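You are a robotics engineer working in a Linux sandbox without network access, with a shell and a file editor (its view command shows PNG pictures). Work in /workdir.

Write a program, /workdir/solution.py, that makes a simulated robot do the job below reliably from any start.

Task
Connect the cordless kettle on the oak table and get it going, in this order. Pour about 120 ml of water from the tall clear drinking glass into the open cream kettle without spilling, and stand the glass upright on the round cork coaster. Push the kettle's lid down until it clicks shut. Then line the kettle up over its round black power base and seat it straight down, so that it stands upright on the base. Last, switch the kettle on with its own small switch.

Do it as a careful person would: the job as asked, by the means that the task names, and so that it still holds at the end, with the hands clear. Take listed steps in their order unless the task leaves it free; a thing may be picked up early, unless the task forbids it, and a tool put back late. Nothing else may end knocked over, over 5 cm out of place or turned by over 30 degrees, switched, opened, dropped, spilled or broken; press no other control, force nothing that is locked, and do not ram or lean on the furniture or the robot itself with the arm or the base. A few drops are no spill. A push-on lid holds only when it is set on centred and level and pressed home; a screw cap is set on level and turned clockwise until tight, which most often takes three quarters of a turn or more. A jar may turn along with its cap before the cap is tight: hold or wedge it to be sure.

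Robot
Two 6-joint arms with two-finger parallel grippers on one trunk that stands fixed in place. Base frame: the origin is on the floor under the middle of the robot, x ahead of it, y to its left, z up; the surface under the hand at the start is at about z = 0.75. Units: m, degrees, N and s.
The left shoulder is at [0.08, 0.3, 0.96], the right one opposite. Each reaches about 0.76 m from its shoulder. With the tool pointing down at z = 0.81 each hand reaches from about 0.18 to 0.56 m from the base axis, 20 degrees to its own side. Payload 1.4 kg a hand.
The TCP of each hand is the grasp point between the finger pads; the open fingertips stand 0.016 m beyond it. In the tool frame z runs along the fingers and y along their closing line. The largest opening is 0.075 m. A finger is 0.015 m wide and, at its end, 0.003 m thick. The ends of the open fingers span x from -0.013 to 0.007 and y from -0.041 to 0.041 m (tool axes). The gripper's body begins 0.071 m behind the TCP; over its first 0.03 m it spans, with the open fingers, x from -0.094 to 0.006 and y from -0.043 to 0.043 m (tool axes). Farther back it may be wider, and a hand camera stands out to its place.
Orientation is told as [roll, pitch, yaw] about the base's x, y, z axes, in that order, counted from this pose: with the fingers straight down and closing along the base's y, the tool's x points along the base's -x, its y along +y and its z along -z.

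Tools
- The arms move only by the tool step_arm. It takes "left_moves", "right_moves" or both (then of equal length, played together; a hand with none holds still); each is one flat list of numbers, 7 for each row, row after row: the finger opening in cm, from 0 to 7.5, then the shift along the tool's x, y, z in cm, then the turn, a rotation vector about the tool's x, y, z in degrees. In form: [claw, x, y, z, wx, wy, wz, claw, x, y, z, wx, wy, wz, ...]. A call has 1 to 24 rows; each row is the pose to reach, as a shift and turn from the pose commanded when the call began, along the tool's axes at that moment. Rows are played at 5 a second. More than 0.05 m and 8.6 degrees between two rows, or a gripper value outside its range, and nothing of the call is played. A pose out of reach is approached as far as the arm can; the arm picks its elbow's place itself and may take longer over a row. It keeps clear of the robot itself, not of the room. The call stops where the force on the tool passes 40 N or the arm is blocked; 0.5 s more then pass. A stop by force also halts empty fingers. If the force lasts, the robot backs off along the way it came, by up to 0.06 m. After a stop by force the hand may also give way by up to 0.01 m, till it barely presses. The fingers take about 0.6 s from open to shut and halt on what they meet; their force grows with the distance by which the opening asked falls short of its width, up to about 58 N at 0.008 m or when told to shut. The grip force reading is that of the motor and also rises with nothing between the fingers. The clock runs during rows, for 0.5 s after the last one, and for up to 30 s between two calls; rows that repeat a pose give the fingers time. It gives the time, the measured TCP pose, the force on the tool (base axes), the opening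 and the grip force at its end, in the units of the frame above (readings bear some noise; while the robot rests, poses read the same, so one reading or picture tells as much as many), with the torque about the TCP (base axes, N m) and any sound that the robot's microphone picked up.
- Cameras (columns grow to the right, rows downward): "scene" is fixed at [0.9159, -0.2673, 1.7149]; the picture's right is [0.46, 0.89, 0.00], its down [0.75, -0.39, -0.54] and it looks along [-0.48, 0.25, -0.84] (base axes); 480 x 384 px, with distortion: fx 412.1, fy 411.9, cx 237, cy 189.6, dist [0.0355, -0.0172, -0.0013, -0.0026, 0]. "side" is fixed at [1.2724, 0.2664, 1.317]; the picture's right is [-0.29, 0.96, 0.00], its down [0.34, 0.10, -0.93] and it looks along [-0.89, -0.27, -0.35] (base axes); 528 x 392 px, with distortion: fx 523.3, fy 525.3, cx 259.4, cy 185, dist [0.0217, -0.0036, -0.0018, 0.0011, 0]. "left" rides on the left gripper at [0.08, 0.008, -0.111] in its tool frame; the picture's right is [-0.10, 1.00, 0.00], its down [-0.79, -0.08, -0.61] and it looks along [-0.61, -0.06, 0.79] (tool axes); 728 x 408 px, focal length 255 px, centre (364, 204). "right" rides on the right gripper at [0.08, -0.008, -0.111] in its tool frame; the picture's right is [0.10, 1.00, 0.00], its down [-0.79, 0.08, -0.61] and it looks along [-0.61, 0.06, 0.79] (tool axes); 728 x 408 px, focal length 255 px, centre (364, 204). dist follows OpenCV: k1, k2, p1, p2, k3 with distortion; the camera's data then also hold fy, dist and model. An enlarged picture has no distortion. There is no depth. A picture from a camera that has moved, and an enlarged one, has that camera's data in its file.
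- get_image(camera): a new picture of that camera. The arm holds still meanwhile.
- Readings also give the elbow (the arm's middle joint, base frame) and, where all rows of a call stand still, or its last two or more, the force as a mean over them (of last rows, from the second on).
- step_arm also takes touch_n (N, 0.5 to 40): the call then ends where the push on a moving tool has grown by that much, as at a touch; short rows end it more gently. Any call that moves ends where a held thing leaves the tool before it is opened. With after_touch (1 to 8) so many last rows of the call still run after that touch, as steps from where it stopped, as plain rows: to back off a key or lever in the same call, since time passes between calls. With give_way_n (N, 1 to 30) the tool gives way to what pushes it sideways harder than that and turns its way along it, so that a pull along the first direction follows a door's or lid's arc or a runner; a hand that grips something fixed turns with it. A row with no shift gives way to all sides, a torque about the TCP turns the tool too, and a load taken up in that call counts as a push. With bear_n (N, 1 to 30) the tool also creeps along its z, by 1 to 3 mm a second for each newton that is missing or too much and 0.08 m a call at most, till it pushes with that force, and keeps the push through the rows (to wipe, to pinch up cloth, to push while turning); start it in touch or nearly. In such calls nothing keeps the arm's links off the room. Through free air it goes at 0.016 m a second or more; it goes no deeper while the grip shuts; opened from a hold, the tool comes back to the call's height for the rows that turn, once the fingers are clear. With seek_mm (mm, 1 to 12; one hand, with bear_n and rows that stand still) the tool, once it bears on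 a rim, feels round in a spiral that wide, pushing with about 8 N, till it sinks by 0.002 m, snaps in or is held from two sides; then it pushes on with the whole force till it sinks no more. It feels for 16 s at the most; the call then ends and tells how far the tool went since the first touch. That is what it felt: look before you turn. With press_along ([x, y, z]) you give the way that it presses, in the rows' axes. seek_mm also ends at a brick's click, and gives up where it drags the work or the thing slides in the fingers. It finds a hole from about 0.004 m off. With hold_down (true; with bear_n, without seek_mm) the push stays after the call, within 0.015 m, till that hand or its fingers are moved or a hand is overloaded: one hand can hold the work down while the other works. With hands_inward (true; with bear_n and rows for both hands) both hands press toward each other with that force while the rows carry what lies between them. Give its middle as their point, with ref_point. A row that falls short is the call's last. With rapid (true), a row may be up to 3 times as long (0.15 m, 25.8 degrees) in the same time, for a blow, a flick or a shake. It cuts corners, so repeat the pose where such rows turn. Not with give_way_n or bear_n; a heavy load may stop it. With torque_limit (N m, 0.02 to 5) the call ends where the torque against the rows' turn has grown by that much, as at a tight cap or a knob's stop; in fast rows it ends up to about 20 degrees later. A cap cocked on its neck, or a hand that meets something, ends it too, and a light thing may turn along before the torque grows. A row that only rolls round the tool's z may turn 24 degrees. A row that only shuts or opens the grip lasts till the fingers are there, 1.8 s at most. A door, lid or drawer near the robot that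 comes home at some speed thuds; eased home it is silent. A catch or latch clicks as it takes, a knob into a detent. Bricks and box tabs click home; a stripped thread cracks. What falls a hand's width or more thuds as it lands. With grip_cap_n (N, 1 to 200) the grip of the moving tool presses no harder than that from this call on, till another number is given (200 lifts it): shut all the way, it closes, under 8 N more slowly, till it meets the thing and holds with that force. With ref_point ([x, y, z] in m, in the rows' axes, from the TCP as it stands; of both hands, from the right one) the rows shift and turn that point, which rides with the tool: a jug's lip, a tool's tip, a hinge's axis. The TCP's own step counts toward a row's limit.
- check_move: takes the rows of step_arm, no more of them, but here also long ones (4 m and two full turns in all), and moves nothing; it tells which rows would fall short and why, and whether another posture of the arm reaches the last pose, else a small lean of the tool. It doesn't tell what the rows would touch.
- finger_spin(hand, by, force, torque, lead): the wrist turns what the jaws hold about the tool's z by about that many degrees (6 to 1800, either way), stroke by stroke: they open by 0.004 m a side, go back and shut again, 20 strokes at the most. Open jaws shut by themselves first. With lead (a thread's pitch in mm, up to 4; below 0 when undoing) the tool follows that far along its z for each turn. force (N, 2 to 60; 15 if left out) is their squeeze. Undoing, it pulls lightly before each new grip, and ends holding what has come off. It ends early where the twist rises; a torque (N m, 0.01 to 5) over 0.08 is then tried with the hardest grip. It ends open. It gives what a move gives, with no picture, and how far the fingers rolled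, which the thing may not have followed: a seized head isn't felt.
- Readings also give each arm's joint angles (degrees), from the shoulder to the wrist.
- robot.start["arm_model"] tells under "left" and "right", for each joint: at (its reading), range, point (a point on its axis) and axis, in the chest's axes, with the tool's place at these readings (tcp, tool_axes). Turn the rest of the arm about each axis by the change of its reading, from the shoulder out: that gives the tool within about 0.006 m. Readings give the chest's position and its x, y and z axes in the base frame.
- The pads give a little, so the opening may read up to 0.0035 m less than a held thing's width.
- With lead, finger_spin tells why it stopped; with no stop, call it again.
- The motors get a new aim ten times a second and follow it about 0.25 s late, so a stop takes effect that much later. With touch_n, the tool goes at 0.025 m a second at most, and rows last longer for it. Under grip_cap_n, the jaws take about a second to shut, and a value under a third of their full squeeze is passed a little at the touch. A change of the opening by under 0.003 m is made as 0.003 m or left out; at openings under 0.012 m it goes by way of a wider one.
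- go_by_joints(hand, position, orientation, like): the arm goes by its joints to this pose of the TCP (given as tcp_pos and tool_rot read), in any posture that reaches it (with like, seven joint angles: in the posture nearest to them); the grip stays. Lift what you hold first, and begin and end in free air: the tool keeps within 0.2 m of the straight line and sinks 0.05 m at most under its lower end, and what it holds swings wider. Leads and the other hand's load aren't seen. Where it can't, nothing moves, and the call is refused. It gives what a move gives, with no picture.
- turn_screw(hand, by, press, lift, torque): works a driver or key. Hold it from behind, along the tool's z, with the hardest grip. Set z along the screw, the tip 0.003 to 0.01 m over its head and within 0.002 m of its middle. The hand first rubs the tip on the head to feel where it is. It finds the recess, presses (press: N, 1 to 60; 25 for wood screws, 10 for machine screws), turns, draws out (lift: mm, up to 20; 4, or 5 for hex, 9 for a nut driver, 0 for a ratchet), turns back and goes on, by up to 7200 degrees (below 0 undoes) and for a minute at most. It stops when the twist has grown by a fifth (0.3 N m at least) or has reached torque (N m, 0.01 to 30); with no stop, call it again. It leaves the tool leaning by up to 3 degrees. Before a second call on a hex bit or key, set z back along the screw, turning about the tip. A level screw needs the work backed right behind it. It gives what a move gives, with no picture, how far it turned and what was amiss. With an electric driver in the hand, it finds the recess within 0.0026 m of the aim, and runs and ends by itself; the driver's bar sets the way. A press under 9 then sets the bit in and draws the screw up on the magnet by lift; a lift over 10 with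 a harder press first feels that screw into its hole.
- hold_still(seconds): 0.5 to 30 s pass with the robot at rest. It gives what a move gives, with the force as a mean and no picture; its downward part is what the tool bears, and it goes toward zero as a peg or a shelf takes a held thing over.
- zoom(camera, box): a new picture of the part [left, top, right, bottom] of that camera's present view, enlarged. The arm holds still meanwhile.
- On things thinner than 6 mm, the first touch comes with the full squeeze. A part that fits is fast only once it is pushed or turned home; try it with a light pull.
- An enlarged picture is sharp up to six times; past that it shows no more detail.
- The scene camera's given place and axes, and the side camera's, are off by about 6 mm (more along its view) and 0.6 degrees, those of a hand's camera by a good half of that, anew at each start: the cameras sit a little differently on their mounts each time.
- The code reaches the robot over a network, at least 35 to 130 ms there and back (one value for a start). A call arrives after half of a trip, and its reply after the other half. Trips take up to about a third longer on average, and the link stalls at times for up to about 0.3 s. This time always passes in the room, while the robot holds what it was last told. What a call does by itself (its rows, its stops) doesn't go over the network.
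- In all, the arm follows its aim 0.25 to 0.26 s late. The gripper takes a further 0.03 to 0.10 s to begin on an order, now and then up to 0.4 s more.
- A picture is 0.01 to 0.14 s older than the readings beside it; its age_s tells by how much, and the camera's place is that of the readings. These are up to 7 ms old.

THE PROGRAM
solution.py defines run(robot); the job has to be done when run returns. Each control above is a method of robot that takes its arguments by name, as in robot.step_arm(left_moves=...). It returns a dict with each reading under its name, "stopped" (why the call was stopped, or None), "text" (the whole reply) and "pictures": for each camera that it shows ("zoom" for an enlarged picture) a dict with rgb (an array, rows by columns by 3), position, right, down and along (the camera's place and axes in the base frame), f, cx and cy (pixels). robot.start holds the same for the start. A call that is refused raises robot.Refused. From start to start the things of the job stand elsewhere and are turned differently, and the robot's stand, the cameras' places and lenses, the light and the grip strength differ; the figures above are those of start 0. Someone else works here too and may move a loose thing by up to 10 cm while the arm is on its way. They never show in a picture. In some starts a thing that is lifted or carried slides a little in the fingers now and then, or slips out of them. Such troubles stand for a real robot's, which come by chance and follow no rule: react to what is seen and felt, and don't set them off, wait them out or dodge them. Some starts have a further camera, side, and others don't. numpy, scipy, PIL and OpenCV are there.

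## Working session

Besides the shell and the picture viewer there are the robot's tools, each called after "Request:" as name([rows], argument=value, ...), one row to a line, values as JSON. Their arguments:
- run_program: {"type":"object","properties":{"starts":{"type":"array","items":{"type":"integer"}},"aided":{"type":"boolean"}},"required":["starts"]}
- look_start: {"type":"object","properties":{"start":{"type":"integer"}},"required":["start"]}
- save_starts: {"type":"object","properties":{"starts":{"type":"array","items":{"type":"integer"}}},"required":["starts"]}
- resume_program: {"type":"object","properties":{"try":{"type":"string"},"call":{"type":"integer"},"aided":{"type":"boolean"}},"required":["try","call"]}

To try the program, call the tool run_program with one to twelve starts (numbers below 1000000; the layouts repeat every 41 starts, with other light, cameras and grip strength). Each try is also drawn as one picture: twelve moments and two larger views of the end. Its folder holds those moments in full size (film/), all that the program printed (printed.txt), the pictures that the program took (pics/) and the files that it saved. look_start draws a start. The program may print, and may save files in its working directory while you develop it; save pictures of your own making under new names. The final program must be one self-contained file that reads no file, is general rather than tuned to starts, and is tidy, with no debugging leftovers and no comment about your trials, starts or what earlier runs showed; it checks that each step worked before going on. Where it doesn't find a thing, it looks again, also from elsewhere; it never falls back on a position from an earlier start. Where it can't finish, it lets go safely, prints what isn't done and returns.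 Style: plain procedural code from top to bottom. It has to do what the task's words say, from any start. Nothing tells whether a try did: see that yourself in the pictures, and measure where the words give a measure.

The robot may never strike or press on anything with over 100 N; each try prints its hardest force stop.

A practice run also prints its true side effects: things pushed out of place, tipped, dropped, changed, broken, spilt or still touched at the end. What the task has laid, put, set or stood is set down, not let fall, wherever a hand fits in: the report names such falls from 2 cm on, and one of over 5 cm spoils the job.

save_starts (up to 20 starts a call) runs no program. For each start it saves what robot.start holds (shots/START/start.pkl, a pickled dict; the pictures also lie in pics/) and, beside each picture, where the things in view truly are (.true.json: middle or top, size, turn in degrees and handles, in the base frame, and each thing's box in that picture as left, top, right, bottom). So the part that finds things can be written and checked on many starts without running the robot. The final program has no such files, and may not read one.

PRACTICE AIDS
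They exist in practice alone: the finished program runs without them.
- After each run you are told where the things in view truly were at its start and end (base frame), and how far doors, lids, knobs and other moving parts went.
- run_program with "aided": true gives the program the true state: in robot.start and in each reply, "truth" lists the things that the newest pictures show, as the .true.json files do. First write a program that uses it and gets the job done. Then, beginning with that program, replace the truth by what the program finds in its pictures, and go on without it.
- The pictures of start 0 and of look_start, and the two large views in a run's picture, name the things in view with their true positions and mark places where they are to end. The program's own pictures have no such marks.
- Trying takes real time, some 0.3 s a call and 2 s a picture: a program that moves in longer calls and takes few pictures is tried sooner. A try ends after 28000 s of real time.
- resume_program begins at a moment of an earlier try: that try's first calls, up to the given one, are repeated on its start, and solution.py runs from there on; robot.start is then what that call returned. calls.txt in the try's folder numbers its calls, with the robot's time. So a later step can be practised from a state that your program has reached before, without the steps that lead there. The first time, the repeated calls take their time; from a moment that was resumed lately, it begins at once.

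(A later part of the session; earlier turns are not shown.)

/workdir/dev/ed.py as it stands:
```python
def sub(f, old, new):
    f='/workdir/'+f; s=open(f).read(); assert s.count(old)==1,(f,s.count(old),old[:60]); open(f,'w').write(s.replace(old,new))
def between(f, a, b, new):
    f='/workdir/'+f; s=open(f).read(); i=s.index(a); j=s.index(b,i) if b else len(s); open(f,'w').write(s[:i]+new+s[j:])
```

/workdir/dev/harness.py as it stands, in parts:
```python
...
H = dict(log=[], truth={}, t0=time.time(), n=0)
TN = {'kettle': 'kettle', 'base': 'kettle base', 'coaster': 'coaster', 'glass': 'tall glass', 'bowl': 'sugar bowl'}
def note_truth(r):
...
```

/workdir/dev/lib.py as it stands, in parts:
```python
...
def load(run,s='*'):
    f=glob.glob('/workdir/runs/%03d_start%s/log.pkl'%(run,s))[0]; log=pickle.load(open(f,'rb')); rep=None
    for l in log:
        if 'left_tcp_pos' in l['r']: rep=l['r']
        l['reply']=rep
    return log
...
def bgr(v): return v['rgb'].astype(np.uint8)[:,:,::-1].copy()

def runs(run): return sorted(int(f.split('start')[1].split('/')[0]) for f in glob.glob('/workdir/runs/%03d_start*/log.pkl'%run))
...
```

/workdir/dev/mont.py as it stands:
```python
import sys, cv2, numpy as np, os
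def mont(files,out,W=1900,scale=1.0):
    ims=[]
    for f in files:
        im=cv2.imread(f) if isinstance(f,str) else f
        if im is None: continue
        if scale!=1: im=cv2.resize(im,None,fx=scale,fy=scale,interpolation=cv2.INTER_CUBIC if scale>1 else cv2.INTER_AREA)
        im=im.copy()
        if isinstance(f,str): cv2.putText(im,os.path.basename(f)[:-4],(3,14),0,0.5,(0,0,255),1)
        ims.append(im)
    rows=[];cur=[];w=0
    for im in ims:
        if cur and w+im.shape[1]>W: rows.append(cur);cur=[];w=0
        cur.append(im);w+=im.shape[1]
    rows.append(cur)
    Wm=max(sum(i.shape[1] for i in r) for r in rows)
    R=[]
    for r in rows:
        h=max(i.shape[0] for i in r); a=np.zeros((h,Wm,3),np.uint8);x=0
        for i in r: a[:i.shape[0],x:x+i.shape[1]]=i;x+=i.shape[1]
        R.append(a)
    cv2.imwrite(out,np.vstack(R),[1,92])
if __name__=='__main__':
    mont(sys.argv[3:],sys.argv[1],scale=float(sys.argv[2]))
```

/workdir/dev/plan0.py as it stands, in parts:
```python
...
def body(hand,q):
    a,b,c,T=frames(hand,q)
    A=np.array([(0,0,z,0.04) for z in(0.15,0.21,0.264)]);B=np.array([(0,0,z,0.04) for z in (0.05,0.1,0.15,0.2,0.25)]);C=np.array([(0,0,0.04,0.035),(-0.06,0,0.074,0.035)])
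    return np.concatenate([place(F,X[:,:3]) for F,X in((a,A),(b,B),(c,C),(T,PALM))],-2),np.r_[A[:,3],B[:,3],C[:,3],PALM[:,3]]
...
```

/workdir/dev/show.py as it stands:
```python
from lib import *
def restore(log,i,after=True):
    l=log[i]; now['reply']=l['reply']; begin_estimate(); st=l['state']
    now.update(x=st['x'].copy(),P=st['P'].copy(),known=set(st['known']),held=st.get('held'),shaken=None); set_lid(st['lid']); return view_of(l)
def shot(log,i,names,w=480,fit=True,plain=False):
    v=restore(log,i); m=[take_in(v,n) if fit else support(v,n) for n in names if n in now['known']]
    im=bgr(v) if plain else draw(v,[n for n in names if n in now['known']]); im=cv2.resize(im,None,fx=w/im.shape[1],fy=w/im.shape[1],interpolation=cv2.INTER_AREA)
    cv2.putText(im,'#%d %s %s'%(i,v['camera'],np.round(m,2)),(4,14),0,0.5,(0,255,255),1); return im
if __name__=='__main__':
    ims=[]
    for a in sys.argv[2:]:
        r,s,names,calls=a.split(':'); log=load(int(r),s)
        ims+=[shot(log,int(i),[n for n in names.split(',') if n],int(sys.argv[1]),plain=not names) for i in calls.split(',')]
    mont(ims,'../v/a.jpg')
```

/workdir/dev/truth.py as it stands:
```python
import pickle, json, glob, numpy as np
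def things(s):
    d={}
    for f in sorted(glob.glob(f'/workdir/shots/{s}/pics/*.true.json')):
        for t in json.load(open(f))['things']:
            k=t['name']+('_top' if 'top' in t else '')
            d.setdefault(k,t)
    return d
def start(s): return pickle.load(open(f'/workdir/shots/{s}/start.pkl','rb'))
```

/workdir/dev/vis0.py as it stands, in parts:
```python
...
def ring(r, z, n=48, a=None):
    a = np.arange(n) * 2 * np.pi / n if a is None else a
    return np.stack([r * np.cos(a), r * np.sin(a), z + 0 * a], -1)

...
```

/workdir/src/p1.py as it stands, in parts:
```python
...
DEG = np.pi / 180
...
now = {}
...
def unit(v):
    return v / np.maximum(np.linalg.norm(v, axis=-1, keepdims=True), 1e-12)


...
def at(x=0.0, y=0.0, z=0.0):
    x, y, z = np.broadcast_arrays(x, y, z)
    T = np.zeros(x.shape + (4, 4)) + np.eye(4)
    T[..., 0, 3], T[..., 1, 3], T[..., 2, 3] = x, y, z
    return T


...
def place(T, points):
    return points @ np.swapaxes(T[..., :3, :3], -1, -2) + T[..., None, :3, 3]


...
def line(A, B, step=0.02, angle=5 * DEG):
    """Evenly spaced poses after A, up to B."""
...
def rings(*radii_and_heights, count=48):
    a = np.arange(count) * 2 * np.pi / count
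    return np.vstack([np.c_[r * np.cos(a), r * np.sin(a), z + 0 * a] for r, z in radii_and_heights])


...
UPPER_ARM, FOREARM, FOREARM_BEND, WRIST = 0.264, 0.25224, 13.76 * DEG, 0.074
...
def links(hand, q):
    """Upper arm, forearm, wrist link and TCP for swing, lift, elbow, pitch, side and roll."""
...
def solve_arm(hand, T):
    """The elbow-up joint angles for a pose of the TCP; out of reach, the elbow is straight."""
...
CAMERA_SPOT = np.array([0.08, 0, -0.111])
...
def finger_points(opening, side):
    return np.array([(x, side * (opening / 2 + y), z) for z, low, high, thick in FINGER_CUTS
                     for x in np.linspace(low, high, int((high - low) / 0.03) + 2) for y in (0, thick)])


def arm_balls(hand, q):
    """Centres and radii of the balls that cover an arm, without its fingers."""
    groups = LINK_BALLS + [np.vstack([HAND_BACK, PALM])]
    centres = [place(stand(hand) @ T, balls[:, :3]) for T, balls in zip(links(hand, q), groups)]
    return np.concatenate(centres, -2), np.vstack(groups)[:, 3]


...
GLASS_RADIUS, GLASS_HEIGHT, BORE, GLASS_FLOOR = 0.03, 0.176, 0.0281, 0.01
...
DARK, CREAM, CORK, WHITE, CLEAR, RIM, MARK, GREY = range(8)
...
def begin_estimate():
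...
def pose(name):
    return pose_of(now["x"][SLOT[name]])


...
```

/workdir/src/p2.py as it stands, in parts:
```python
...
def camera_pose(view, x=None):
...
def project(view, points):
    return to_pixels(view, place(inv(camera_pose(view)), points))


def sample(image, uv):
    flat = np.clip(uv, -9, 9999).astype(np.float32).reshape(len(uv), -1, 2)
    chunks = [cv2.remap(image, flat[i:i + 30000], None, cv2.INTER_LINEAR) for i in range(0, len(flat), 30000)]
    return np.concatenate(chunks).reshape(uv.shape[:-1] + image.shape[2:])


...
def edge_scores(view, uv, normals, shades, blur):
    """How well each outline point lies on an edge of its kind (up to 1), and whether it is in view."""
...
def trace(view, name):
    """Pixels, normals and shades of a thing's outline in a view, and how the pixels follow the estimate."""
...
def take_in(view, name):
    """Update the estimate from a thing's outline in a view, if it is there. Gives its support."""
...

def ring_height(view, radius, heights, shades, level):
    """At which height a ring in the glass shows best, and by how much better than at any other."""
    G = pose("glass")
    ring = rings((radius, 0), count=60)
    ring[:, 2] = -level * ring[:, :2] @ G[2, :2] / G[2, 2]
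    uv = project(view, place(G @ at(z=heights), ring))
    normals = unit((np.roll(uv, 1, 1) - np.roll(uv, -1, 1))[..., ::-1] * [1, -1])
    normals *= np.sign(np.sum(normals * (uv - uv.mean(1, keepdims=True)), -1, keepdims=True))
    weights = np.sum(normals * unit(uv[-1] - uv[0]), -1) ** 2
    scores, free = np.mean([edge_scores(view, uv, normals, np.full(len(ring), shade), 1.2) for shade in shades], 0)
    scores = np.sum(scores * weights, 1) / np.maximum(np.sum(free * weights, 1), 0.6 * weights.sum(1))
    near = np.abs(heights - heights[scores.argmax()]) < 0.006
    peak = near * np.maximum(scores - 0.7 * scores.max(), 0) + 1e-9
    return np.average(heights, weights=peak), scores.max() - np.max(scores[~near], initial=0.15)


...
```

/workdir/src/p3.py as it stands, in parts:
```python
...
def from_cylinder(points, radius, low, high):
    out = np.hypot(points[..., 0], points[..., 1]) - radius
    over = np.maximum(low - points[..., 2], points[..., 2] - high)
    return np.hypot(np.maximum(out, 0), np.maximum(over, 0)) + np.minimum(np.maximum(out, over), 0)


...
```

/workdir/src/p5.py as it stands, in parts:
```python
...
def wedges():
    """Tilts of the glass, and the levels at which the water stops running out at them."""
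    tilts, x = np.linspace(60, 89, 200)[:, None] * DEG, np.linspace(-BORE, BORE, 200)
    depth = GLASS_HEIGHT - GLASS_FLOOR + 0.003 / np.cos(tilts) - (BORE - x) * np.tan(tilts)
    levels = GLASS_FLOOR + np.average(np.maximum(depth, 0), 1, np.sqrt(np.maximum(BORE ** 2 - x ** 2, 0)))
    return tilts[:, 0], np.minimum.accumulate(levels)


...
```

```bash
cd /workdir/dev && cat > bodyfit.py <<'EOF'
from lib import *
import re, collections
D=pickle.load(open('/workdir/runs/020_start0/body.pkl','rb')); begin_estimate(); h='right'
print(collections.Counter(re.sub(r'[-0-9.]+','#',t.split(';')[0])[:110] for _,_,t in D))
ok=[];bd=[]
for S,T,t in D:
    if t.startswith('every'): ok.append(T)
    elif 'row 1' not in t and 'body' in t:
        d=float(re.search(r'short by ([0-9.]+) m',t).group(1))
        if 0.003<d<0.125: bd.append(at(d)@T)
ok=np.array(ok); bd=np.array(bd); print(len(ok),len(bd)); pickle.dump((ok,bd),open('../v/body.pkl','wb'))
def mine(P):
    q=solve_arm(h,P); c,r=arm_balls(h,q); tool=links(h,q)[3]; f=place(tool,np.vstack([finger_points(0.075,s) for s in (-1,1)]))
    p=np.concatenate([c[:,2:],f],1); r=np.r_[r[2:],np.zeros(f.shape[1])]; x,y,z=np.moveaxis(p,-1,0)
    g=[np.maximum(x - 0.14, z - 0.81), np.hypot(x - 0.01, y) - 0.045, from_cylinder(np.stack([x - 0.06, np.abs(y) - 0.3, z], -1), 0.05, 0.8, 0.98)]
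    return np.array([(a-r).min(1) for a in g]).T
m=mine(bd); print('boundary: my margin',np.percentile(m.min(1),[0,10,25,50,75,90,100])); print('ok',np.percentile(mine(ok).min(1),[0,1,10,50]))
q=solve_arm(h,bd); L=links(h,q); hub=(L[2]@at(z=WRIST))[:,:3,3]; cam=place(L[3],CAMERA_SPOT[None])[:,0]
for i in np.argsort(-m.min(1))[:60:3]: print((m[i]*1000).round(),(q[i]/DEG).round(),'hub',hub[i],'cam',cam[i],'tcp',bd[i,:3,3])
EOF
python bodyfit.py
```

```text
Counter({'every row is in reach': 721, "right hand would fall short: row # (row #: the arm would meet the robot's body": 152, "right hand would fall short: row #, # (row #: the arm would meet the robot's body": 26, 'right hand would fall short: row # (row #: the arm would meet the other arm': 1})
721 151
boundary: my margin [-0.079  0.001  0.012  0.02   0.031  0.036  0.049]
ok [-0.062 -0.042  0.005  0.046]
[49. 55. 79.] [ 71.  -8. 147.  -4. -13.  13.] hub [ 0.137 -0.072  1.021] cam [ 0.109 -0.109  0.893] tcp [ 0.192 -0.001  0.874]
[41. 45. 77.] [ 75.  12. 140. -46. -62.  14.] hub [0.141 0.004 1.009] cam [0.179 0.012 0.879] tcp [0.297 0.038 0.943]
[ 39. 181.  67.] [-24. -17. 157.  26.  37. -68.] hub [ 0.209 -0.366  0.991] cam [ 0.168 -0.412  0.869] tcp [ 0.256 -0.313  0.834]
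[38. 49. 66.] [ 73.  39.  89.  57. -28. 101.] hub [0.178 0.094 0.987] cam [0.104 0.13  0.878] tcp [0.215 0.075 0.82 ]
[37. 68. 71.] [ 69.  24. 116.  -9. -17.  14.] hub [0.196 0.062 1.001] cam [0.172 0.036 0.869] tcp [0.265 0.137 0.862]
[ 36. 205.  53.] [ -7.  -8. 155.  40.  54. -98.] hub [ 0.216 -0.318  0.975] cam [ 0.215 -0.345  0.842] tcp [ 0.22  -0.209  0.842]
[35. 89. 80.] [ 65.   0. 154. -46.   0.  -0.] hub [ 0.167 -0.07   1.007] cam [ 0.173 -0.057  0.872] tcp [0.227 0.061 0.913]
[ 35. 114.  73.] [ 59.  21. 138. -31.  24. -17.] hub [ 0.225 -0.03   0.956] cam [ 0.224 -0.053  0.822] tcp [0.23  0.084 0.827]
[34. 86. 79.] [ 61.   7. 128.  28.  -3.  11.] hub [ 0.201 -0.045  1.02 ] cam [ 0.134 -0.122  0.93 ] tcp [ 0.206 -0.039  0.848]
[ 34. 202.  54.] [-10. -10. 155.  35.  38. -91.] hub [ 0.22  -0.328  0.978] cam [ 0.21  -0.391  0.857] tcp [ 0.231 -0.261  0.82 ]
[33. 37. 80.] [ 65.  -3. 145.  29. -31.  73.] hub [ 0.15  -0.104  0.993] cam [ 0.075 -0.091  0.88 ] tcp [ 0.2   -0.113  0.828]
[ 40. 207.  32.] [ 26.  -5. 156.   5.   5. -11.] hub [ 0.24  -0.214  0.97 ] cam [ 0.169 -0.269  0.868] tcp [ 0.263 -0.196  0.801]
[ 31. 174.  73.] [-32. -17. 156.  22.  50. -66.] hub [ 0.205 -0.391  0.996] cam [ 0.182 -0.413  0.864] tcp [ 0.282 -0.32   0.859]
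[ 30. 219.  80.] [-40.  -2. 149.  27.  16. -73.] hub [ 0.214 -0.428  0.974] cam [ 0.129 -0.485  0.885] tcp [ 0.219 -0.424  0.802]
[37. 30. 80.] [ 70.   2. 135.  23. -22.  46.] hub [ 0.15  -0.048  1.017] cam [ 0.074 -0.076  0.907] tcp [ 0.191 -0.033  0.851]
[ 29. 191.  56.] [-30. -11. 157.  23.  17. -58.] hub [ 0.206 -0.384  0.975] cam [ 0.12  -0.434  0.881] tcp [ 0.217 -0.378  0.803]
[ 28. 205.  58.] [-42.  -5. 155.   2. -13.  22.] hub [ 0.212 -0.437  0.976] cam [ 0.182 -0.364  0.865] tcp [ 0.23 -0.48  0.81]
[ 28. 100.  73.] [ 62.  20. 127.  -4.  -6.   8.] hub [0.219 0.001 0.978] cam [ 0.179 -0.049  0.858] tcp [0.261 0.054 0.82 ]
[ 25. 225.  80.] [-60.  -1. 147.  33.  41. -89.] hub [ 0.161 -0.477  0.979] cam [ 0.11  -0.505  0.856] tcp [ 0.227 -0.441  0.825]
[ 25. 152.  37.] [ 50.  -7. 169. -26. -72.  45.] hub [ 0.171 -0.167  0.954] cam [ 0.195 -0.18   0.821] tcp [ 0.307 -0.238  0.875]
```

```bash
cd /workdir/dev && cat > bodyfit2.py <<'EOF'
from lib import *
from scipy.optimize import least_squares
ok,bd=pickle.load(open('../v/body.pkl','rb')); begin_estimate(); h='right'
def pts(P):
    q=solve_arm(h,P); c,r=arm_balls(h,q); tool=links(h,q)[3]; f=place(tool,np.vstack([finger_points(0.075,s) for s in (-1,1)]))
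    return np.concatenate([c[:,5:],f],1),np.r_[r[5:],np.zeros(f.shape[1])]
O,B=pts(ok),pts(bd)
def parts(p,A):
    P,r=A; x,y,z=np.moveaxis(P,-1,0)
    g=[np.hypot(np.maximum(x-p[0],0),np.maximum(z-p[1],0))-p[2], np.hypot(x-p[3],y)-p[4], from_cylinder(np.stack([x-0.06,np.abs(y)-0.3,z],-1),p[5],0.8,p[6])]
    return np.array([(a-r).min(1) for a in g]).T
def res(p): return np.r_[parts(p,B).min(1),0.5*np.minimum(parts(p,O).min(1),0)]
s=least_squares(res,[0.1,0.77,0.06,0.01,0.07,0.07,0.98],loss='soft_l1',f_scale=0.004); print(s.x)
m=parts(s.x,B); print(np.percentile(m.min(1),[0,5,25,50,75,95,100]),np.bincount(m.argmin(1))); print(np.percentile(parts(s.x,O).min(1),[0,1,5,10]))
for k in range(3): print(k,np.percentile(m.min(1)[m.argmin(1)==k],[0,25,50,75,100]) if (m.argmin(1)==k).any() else '')
EOF
python bodyfit2.py
```

```text
[ 0.164  0.855 -0.003 -0.051  0.027  0.058  0.991]
[-0.023 -0.016 -0.005  0.001  0.005  0.011  0.022] [96  1 54]
[-0.023 -0.011  0.007  0.014]
0 [-0.019 -0.004  0.001  0.005  0.009]
1 [0.001 0.001 0.001 0.001 0.001]
2 [-0.023 -0.008  0.001  0.008  0.022]
```

```bash
cd /workdir/dev && grep -c "joint 6 at" ../runs/01[78]_*/trace.txt | grep -v ":0"; cat > lv.py <<'EOF'
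from show import *
def tilt_truth(log,i):
    "true greatest tilt so far -> wedge level"
    t=max([l['truth']['tall glass']['tilt'] for l in log[:i] if 'tall glass' in l['truth']]); return t
def crop(log,i,marks=(),H=0.075,W=300):
    v=restore(log,i); m=take_in(v,'glass'); G=pose('glass'); eye=camera_pose(v)[:3,3]; c=(G@at(z=H*0.45))[:3,3]
    a=unit(c-eye); r=unit(np.cross(a,G[:3,2])); u=np.cross(r,a); X,Y=np.meshgrid(np.linspace(-0.04,0.04,W),np.linspace(0.05,-0.05,int(W*1.25)))
    uv=project(v,(c+X[...,None]*r+Y[...,None]*u).reshape(-1,3)).reshape(X.shape+(2,)).astype(np.float32); im=cv2.remap(bgr(v),uv,None,cv2.INTER_CUBIC)
    for z in marks:
        P=place(G,rings((BORE,z),count=24))-eye; P=eye+P*(np.linalg.norm(c-eye)/(P@a))[:,None]-c
        for p in P: cv2.circle(im,(int((p@r+0.04)/0.08*W),int((0.05-p@u)/0.1*W*1.25)),1,(0,0,255),-1)
    cv2.putText(im,'#%d %s %.0fdeg %.2f'%(i,v['camera'],-np.degrees(np.arcsin(a[2])),m),(3,12),0,0.45,(0,255,255),1); return im
if __name__=='__main__':
    ims=[]
    for a in sys.argv[1:]:
        r,s,i,z=a.split(':'); ims.append(crop(load(int(r),s),int(i),[float(z)/1000] if z else []))
    cv2.imwrite('../v/a.jpg',np.vstack([np.hstack((ims[k:k+5]+[0*ims[0]]*4)[:5]) for k in range(0,len(ims),5)]))
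EOF
python lv.py 18:6:72:39 18:7:87:40 18:7:103:30 18:9:90:37 18:9:110:31 18:4:77:38 18:4:93:30 18:5:90:42 18:6:73:39 18:6:74:39
```

```text
../runs/018_start1/trace.txt:11
```

View /workdir/v/a.jpg

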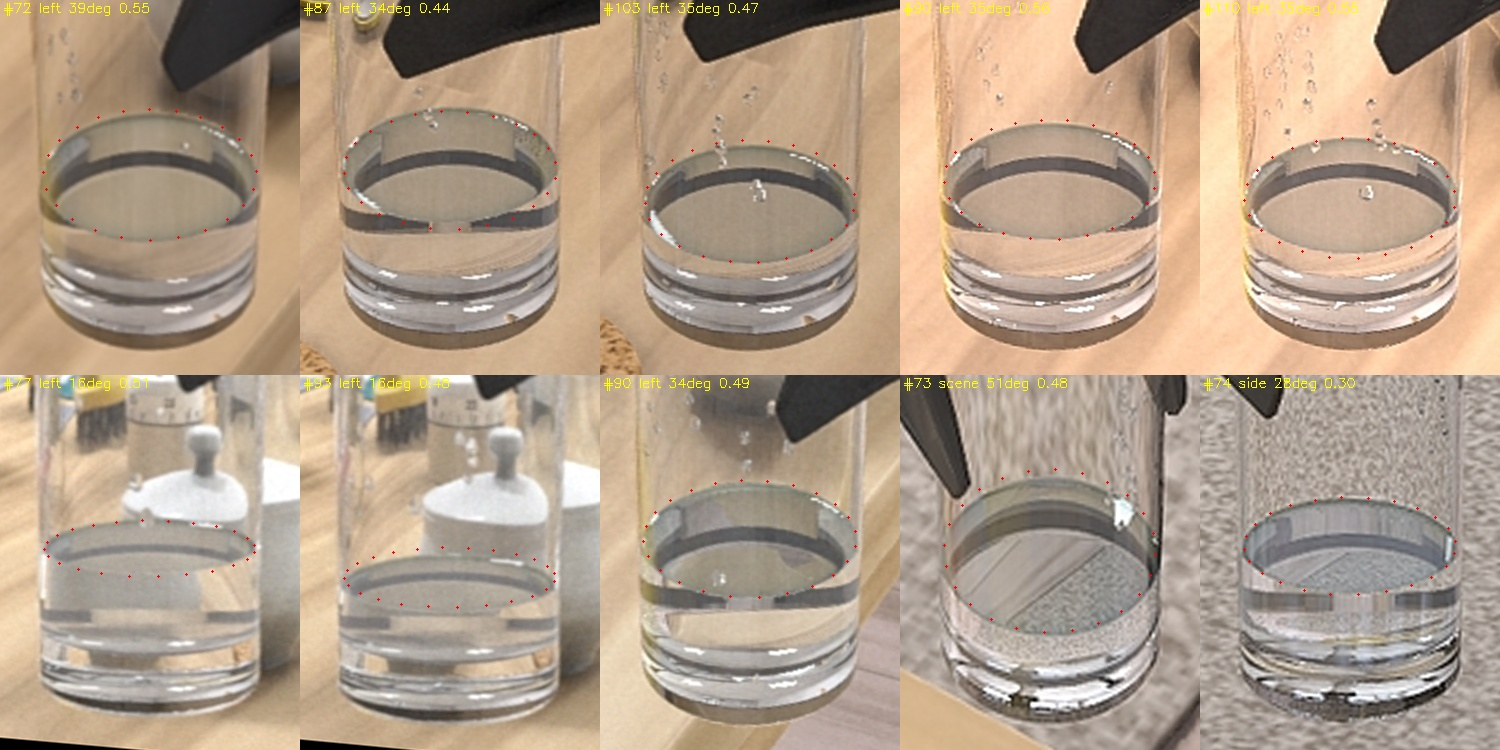

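```bash
cd /workdir/dev && cat > lvset.py <<'EOF'
"""Collect rectified ring samples of every level view: colours inside/outside of the ring at each height."""
from lv import *
import re
out=[]
for run in map(int,sys.argv[1:]):
  for s in runs(run):
    log=load(run,s); tr=open(glob.glob('/workdir/runs/%03d_start%d/trace.txt'%(run,s))[0]).read()
    L=[(int(a),c,float(b),float(d)) for a,c,b,d in re.findall(r'#(\d+) \d+s water_level (\w+) ([\d.]+) clear ([-\d.]+)',tr)]
    if not L: continue
    first=np.median([b for a,c,b,d in L if d>0.25 and b>60][:2] or [0])
    for i,c,b,d in L:
        if not log[i]['r'].get('pictures') or d==-1: continue
        t=tilt_truth(log,i); ref=first/1000 if t<70 else np.interp(t*DEG,*wedges())
        if t>88 or not first: continue
        v=restore(log,i); m=take_in(v,'glass')
        if m<=0: continue
        v['maps']={}; v['rgb']=v['rgb'].astype(np.uint8)
        out.append(dict(tag='%d:%d:%d'%(run,s,i),view=v,x=now['x'].copy(),ref=ref,old=(b,d),cam=c))
pickle.dump(out,open('../v/lv_%s.pkl'%'_'.join(sys.argv[1:]),'wb')); print(len(out))
EOF
python lvset.py 17 18; cat > lvtest.py <<'EOF'
from lib import *
begin_estimate()
S=[d for f in glob.glob('../v/lv_*.pkl') for d in pickle.load(open(f,'rb'))]
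def profile(view,heights):
    G=pose('glass'); ring=rings((BORE-0.0003,0),count=72); ring[:,2]=-ring[:,:2]@G[2,:2]/G[2,2]
    uv=project(view,place(G@at(z=heights),ring))
    n=unit((np.roll(uv,1,1)-np.roll(uv,-1,1))[...,::-1]*[1,-1]); n*=np.sign(np.sum(n*(uv-uv.mean(1,keepdims=True)),-1,keepdims=True))
    up=np.sum(n*unit(uv[-1]-uv[0]),-1); mm=np.linalg.norm(uv[-1]-uv[0],axis=-1).mean()/(heights[-1]-heights[0])/1000
    logs=cv2.GaussianBlur(np.log(view['rgb'].astype(np.float32)+20),(0,0),0.8)
    d=np.mean([sample(logs,uv+k*n)-sample(logs,uv-k*n) for k in (max(1.5,0.7*mm),max(2.5,1.2*mm))],0); free=sample(view['free'],uv)
    return d,up,free
if __name__=='__main__':
  H=np.arange(0.015,0.1,0.0005); ims=[]
  for D in S:
    now['x']=D['x']; v=D['view']; d,up,free=profile(v,H)
    light=d.mean(-1); green=d[...,0]-d[...,1]; blue=d[...,0]-d[...,2]
    im=np.full((60,len(H)*3+110,3),255,np.uint8); cv2.putText(im,D['tag']+D['cam'][:2],(len(H)*3,30),0,0.4,(0,0,0),1)
    for f,col in ((np.tanh(light/0.06),(0,0,0)),(np.tanh(green/0.02),(0,160,0)),(np.tanh(blue/0.04),(255,0,0))):
        a=[np.sum(f*w*free,1)/np.maximum(np.sum(w*free,1),0.5*w.sum(1)) for w in (np.maximum(up,0),np.maximum(-up,0))]
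        p=np.minimum(*a); cv2.polylines(im,[np.c_[np.arange(len(H))*3,55-52*np.maximum(p,0)].astype(np.int32)],False,col)
    x=int((D['ref']-H[0])/0.0005*3); cv2.line(im,(x,0),(x,60),(0,0,255)); ims.append(im)
  k=(len(ims)+2)//3; ims+=[0*im+255]*(3*k-len(ims)); cv2.imwrite('../v/a.png',np.hstack([np.vstack(ims[i*k:i*k+k]) for i in range(3)]))
EOF
python lvtest.py
```

```text
52
```

View /workdir/v/a.png

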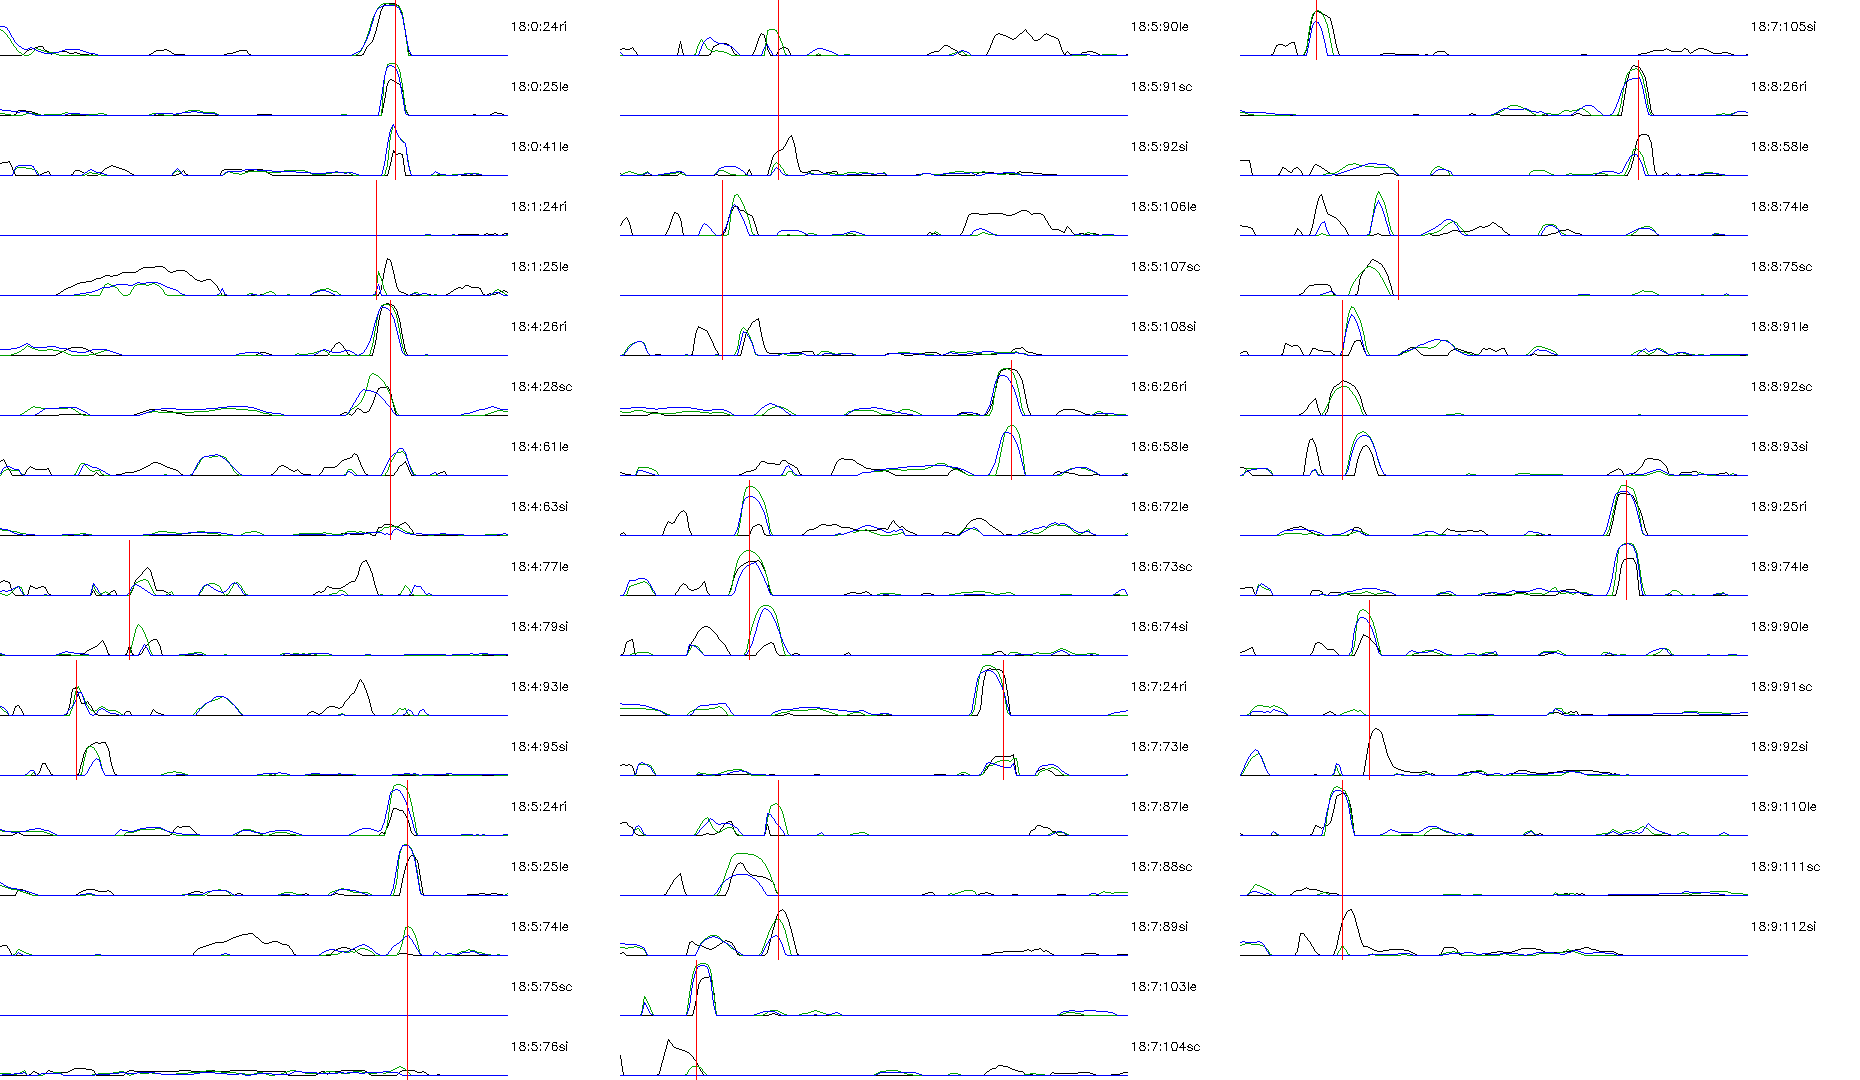

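```bash
cd /workdir/dev && python - <<'EOF'
from ed import *
between('src/p2.py','def ring_height(',None,'''def ring_pixels(view, radius, heights, level):
    """Pixels and outward normals of rings in the glass, and how far each normal points up the glass."""
    G = pose("glass")
    ring = rings((radius, 0), count=72)
    ring[:, 2] = -level * ring[:, :2] @ G[2, :2] / G[2, 2]
    uv = project(view, place(G @ at(z=heights), ring))
    normals = unit((np.roll(uv, 1, 1) - np.roll(uv, -1, 1))[..., ::-1] * [1, -1])
    normals *= np.sign(np.sum(normals * (uv - uv.mean(1, keepdims=True)), -1, keepdims=True))
    return uv, normals, np.sum(normals * unit(uv[-1] - uv[0]), -1)


def mean_in_view(scores, free, weights):
    return np.sum(scores * free * weights, 1) / np.maximum(np.sum(free * weights, 1), 0.5 * weights.sum(1))


def clearest(heights, scores):
    """The height at which the scores peak, and by how much they pass those at any other."""
    near = np.abs(heights - heights[scores.argmax()]) < 0.006
    peak = near * np.maximum(scores - 0.7 * scores.max(), 0) + 1e-9
    return np.average(heights, weights=peak), scores.max() - np.max(scores[~near], initial=0.1)


def water_level(view, lowest, highest):
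    """The height of the water over the glass's foot, taken from the rim if that shows, and how clear it is.

    The surface shows as a disc that is greener and darker than what lies beyond its far and near edges.
    """
    if take_in(view, "glass") <= 0:
        return 0.0, -1.0
    heights = GLASS_HEIGHT + np.arange(-0.012, 0.012, 0.00025)
    uv, normals, up = ring_pixels(view, 0.029, heights, False)
    rim, rim_clear = clearest(heights, mean_in_view(*edge_scores(view, uv, normals, np.full(72, RIM), 1.2), up ** 2))
    heights = np.arange(lowest, highest, 0.00025)
    uv, normals, up = ring_pixels(view, BORE - 0.0003, heights, True)
    logs = cv2.GaussianBlur(np.log(view["rgb"] + 20), (0, 0), 0.8)
    steps = np.mean([sample(logs, uv + k * normals) - sample(logs, uv - k * normals) for k in (1.5, 2.5)], 0)
    scores = 0.7 * np.tanh((steps[..., 0] - steps[..., 1]) / 0.02) + 0.3 * np.tanh(steps.mean(-1) / 0.06)
    arcs = [mean_in_view(scores, sample(view["free"], uv), np.maximum(side * up, 0)) for side in (-1, 1)]
    water, clear = clearest(heights, np.minimum(*arcs))
    return (water - rim + GLASS_HEIGHT, clear) if rim_clear > 0.12 else (water, 0.6 * clear)
''')
EOF
cat > lvtest2.py <<'EOF'
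from lib import *
begin_estimate(); now['known']={'glass'}
take_in=lambda *a:1
import lib; lib.take_in=take_in
for f in sorted(glob.glob('../v/lv_*.pkl')):
  out=[];last=None
  for D in pickle.load(open(f,'rb')):
    now['x']=D['x']; v=D['view']; v['rgb']=v['rgb'].astype(np.float32)
    a,c=water_level(v,*((0.058,0.14) if D['ref']>0.06 else (D['ref']-0.02,D['ref']+0.02)))
    key=(D['tag'].rsplit(':',1)[0],round(D['ref'],4))
    if key!=last: out.append('\n%s ref %.0f:'%(key[0],1000*D['ref'])); last=key
    out.append('%s %.1f(%.2f)'%(D['cam'][:2],a*1000,c))
  print(' '.join(out))
EOF
python lvtest2.py
```

```text
18:0 ref 81: ri 80.7(0.87) le 81.1(0.80) le 80.7(0.73) 
18:1 ref 78: ri 119.9(-0.07) le 78.0(0.07) 
18:4 ref 80: ri 80.0(0.78) sc 77.9(0.42) le 81.8(0.10) si 80.2(0.08) 
18:4 ref 37: le 39.2(0.10) si 37.6(0.30) 
18:4 ref 28: le 27.8(0.17) si 29.8(0.46) 
18:5 ref 83: ri 82.3(0.74) le 83.0(0.46) le 82.9(0.18) sc 99.0(-0.06) si 82.5(0.06) 
18:5 ref 41: le 40.2(0.11) sc 41.3(-0.06) si 41.1(0.10) 
18:5 ref 32: le 34.4(0.37) sc 32.0(-0.06) si 35.9(0.19) 
18:6 ref 80: ri 79.8(0.79) le 79.8(0.49) 
18:6 ref 37: le 36.6(0.54) sc 36.7(0.42) si 39.4(0.29) 
18:7 ref 79: ri 78.0(0.82) le 79.3(0.13) 
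18:7 ref 41: le 40.4(0.08) sc 36.1(0.43) si 42.1(0.41) 
18:7 ref 28: le 29.0(0.81) sc 27.3(0.17) si 27.8(0.75) 
18:8 ref 81: ri 81.6(0.79) le 80.9(0.54) 
18:8 ref 41: le 37.3(0.33) sc 36.7(0.29) 
18:8 ref 32: le 32.7(0.52) sc 33.5(0.48) si 35.6(0.26) 
18:9 ref 79: ri 78.9(0.76) le 79.6(0.48) 
18:9 ref 37: le 35.7(0.38) sc 33.9(-0.04) si 17.2(0.06) 
18:9 ref 32: le 31.6(0.47) sc 30.4(-0.03) si 32.8(0.15)
```

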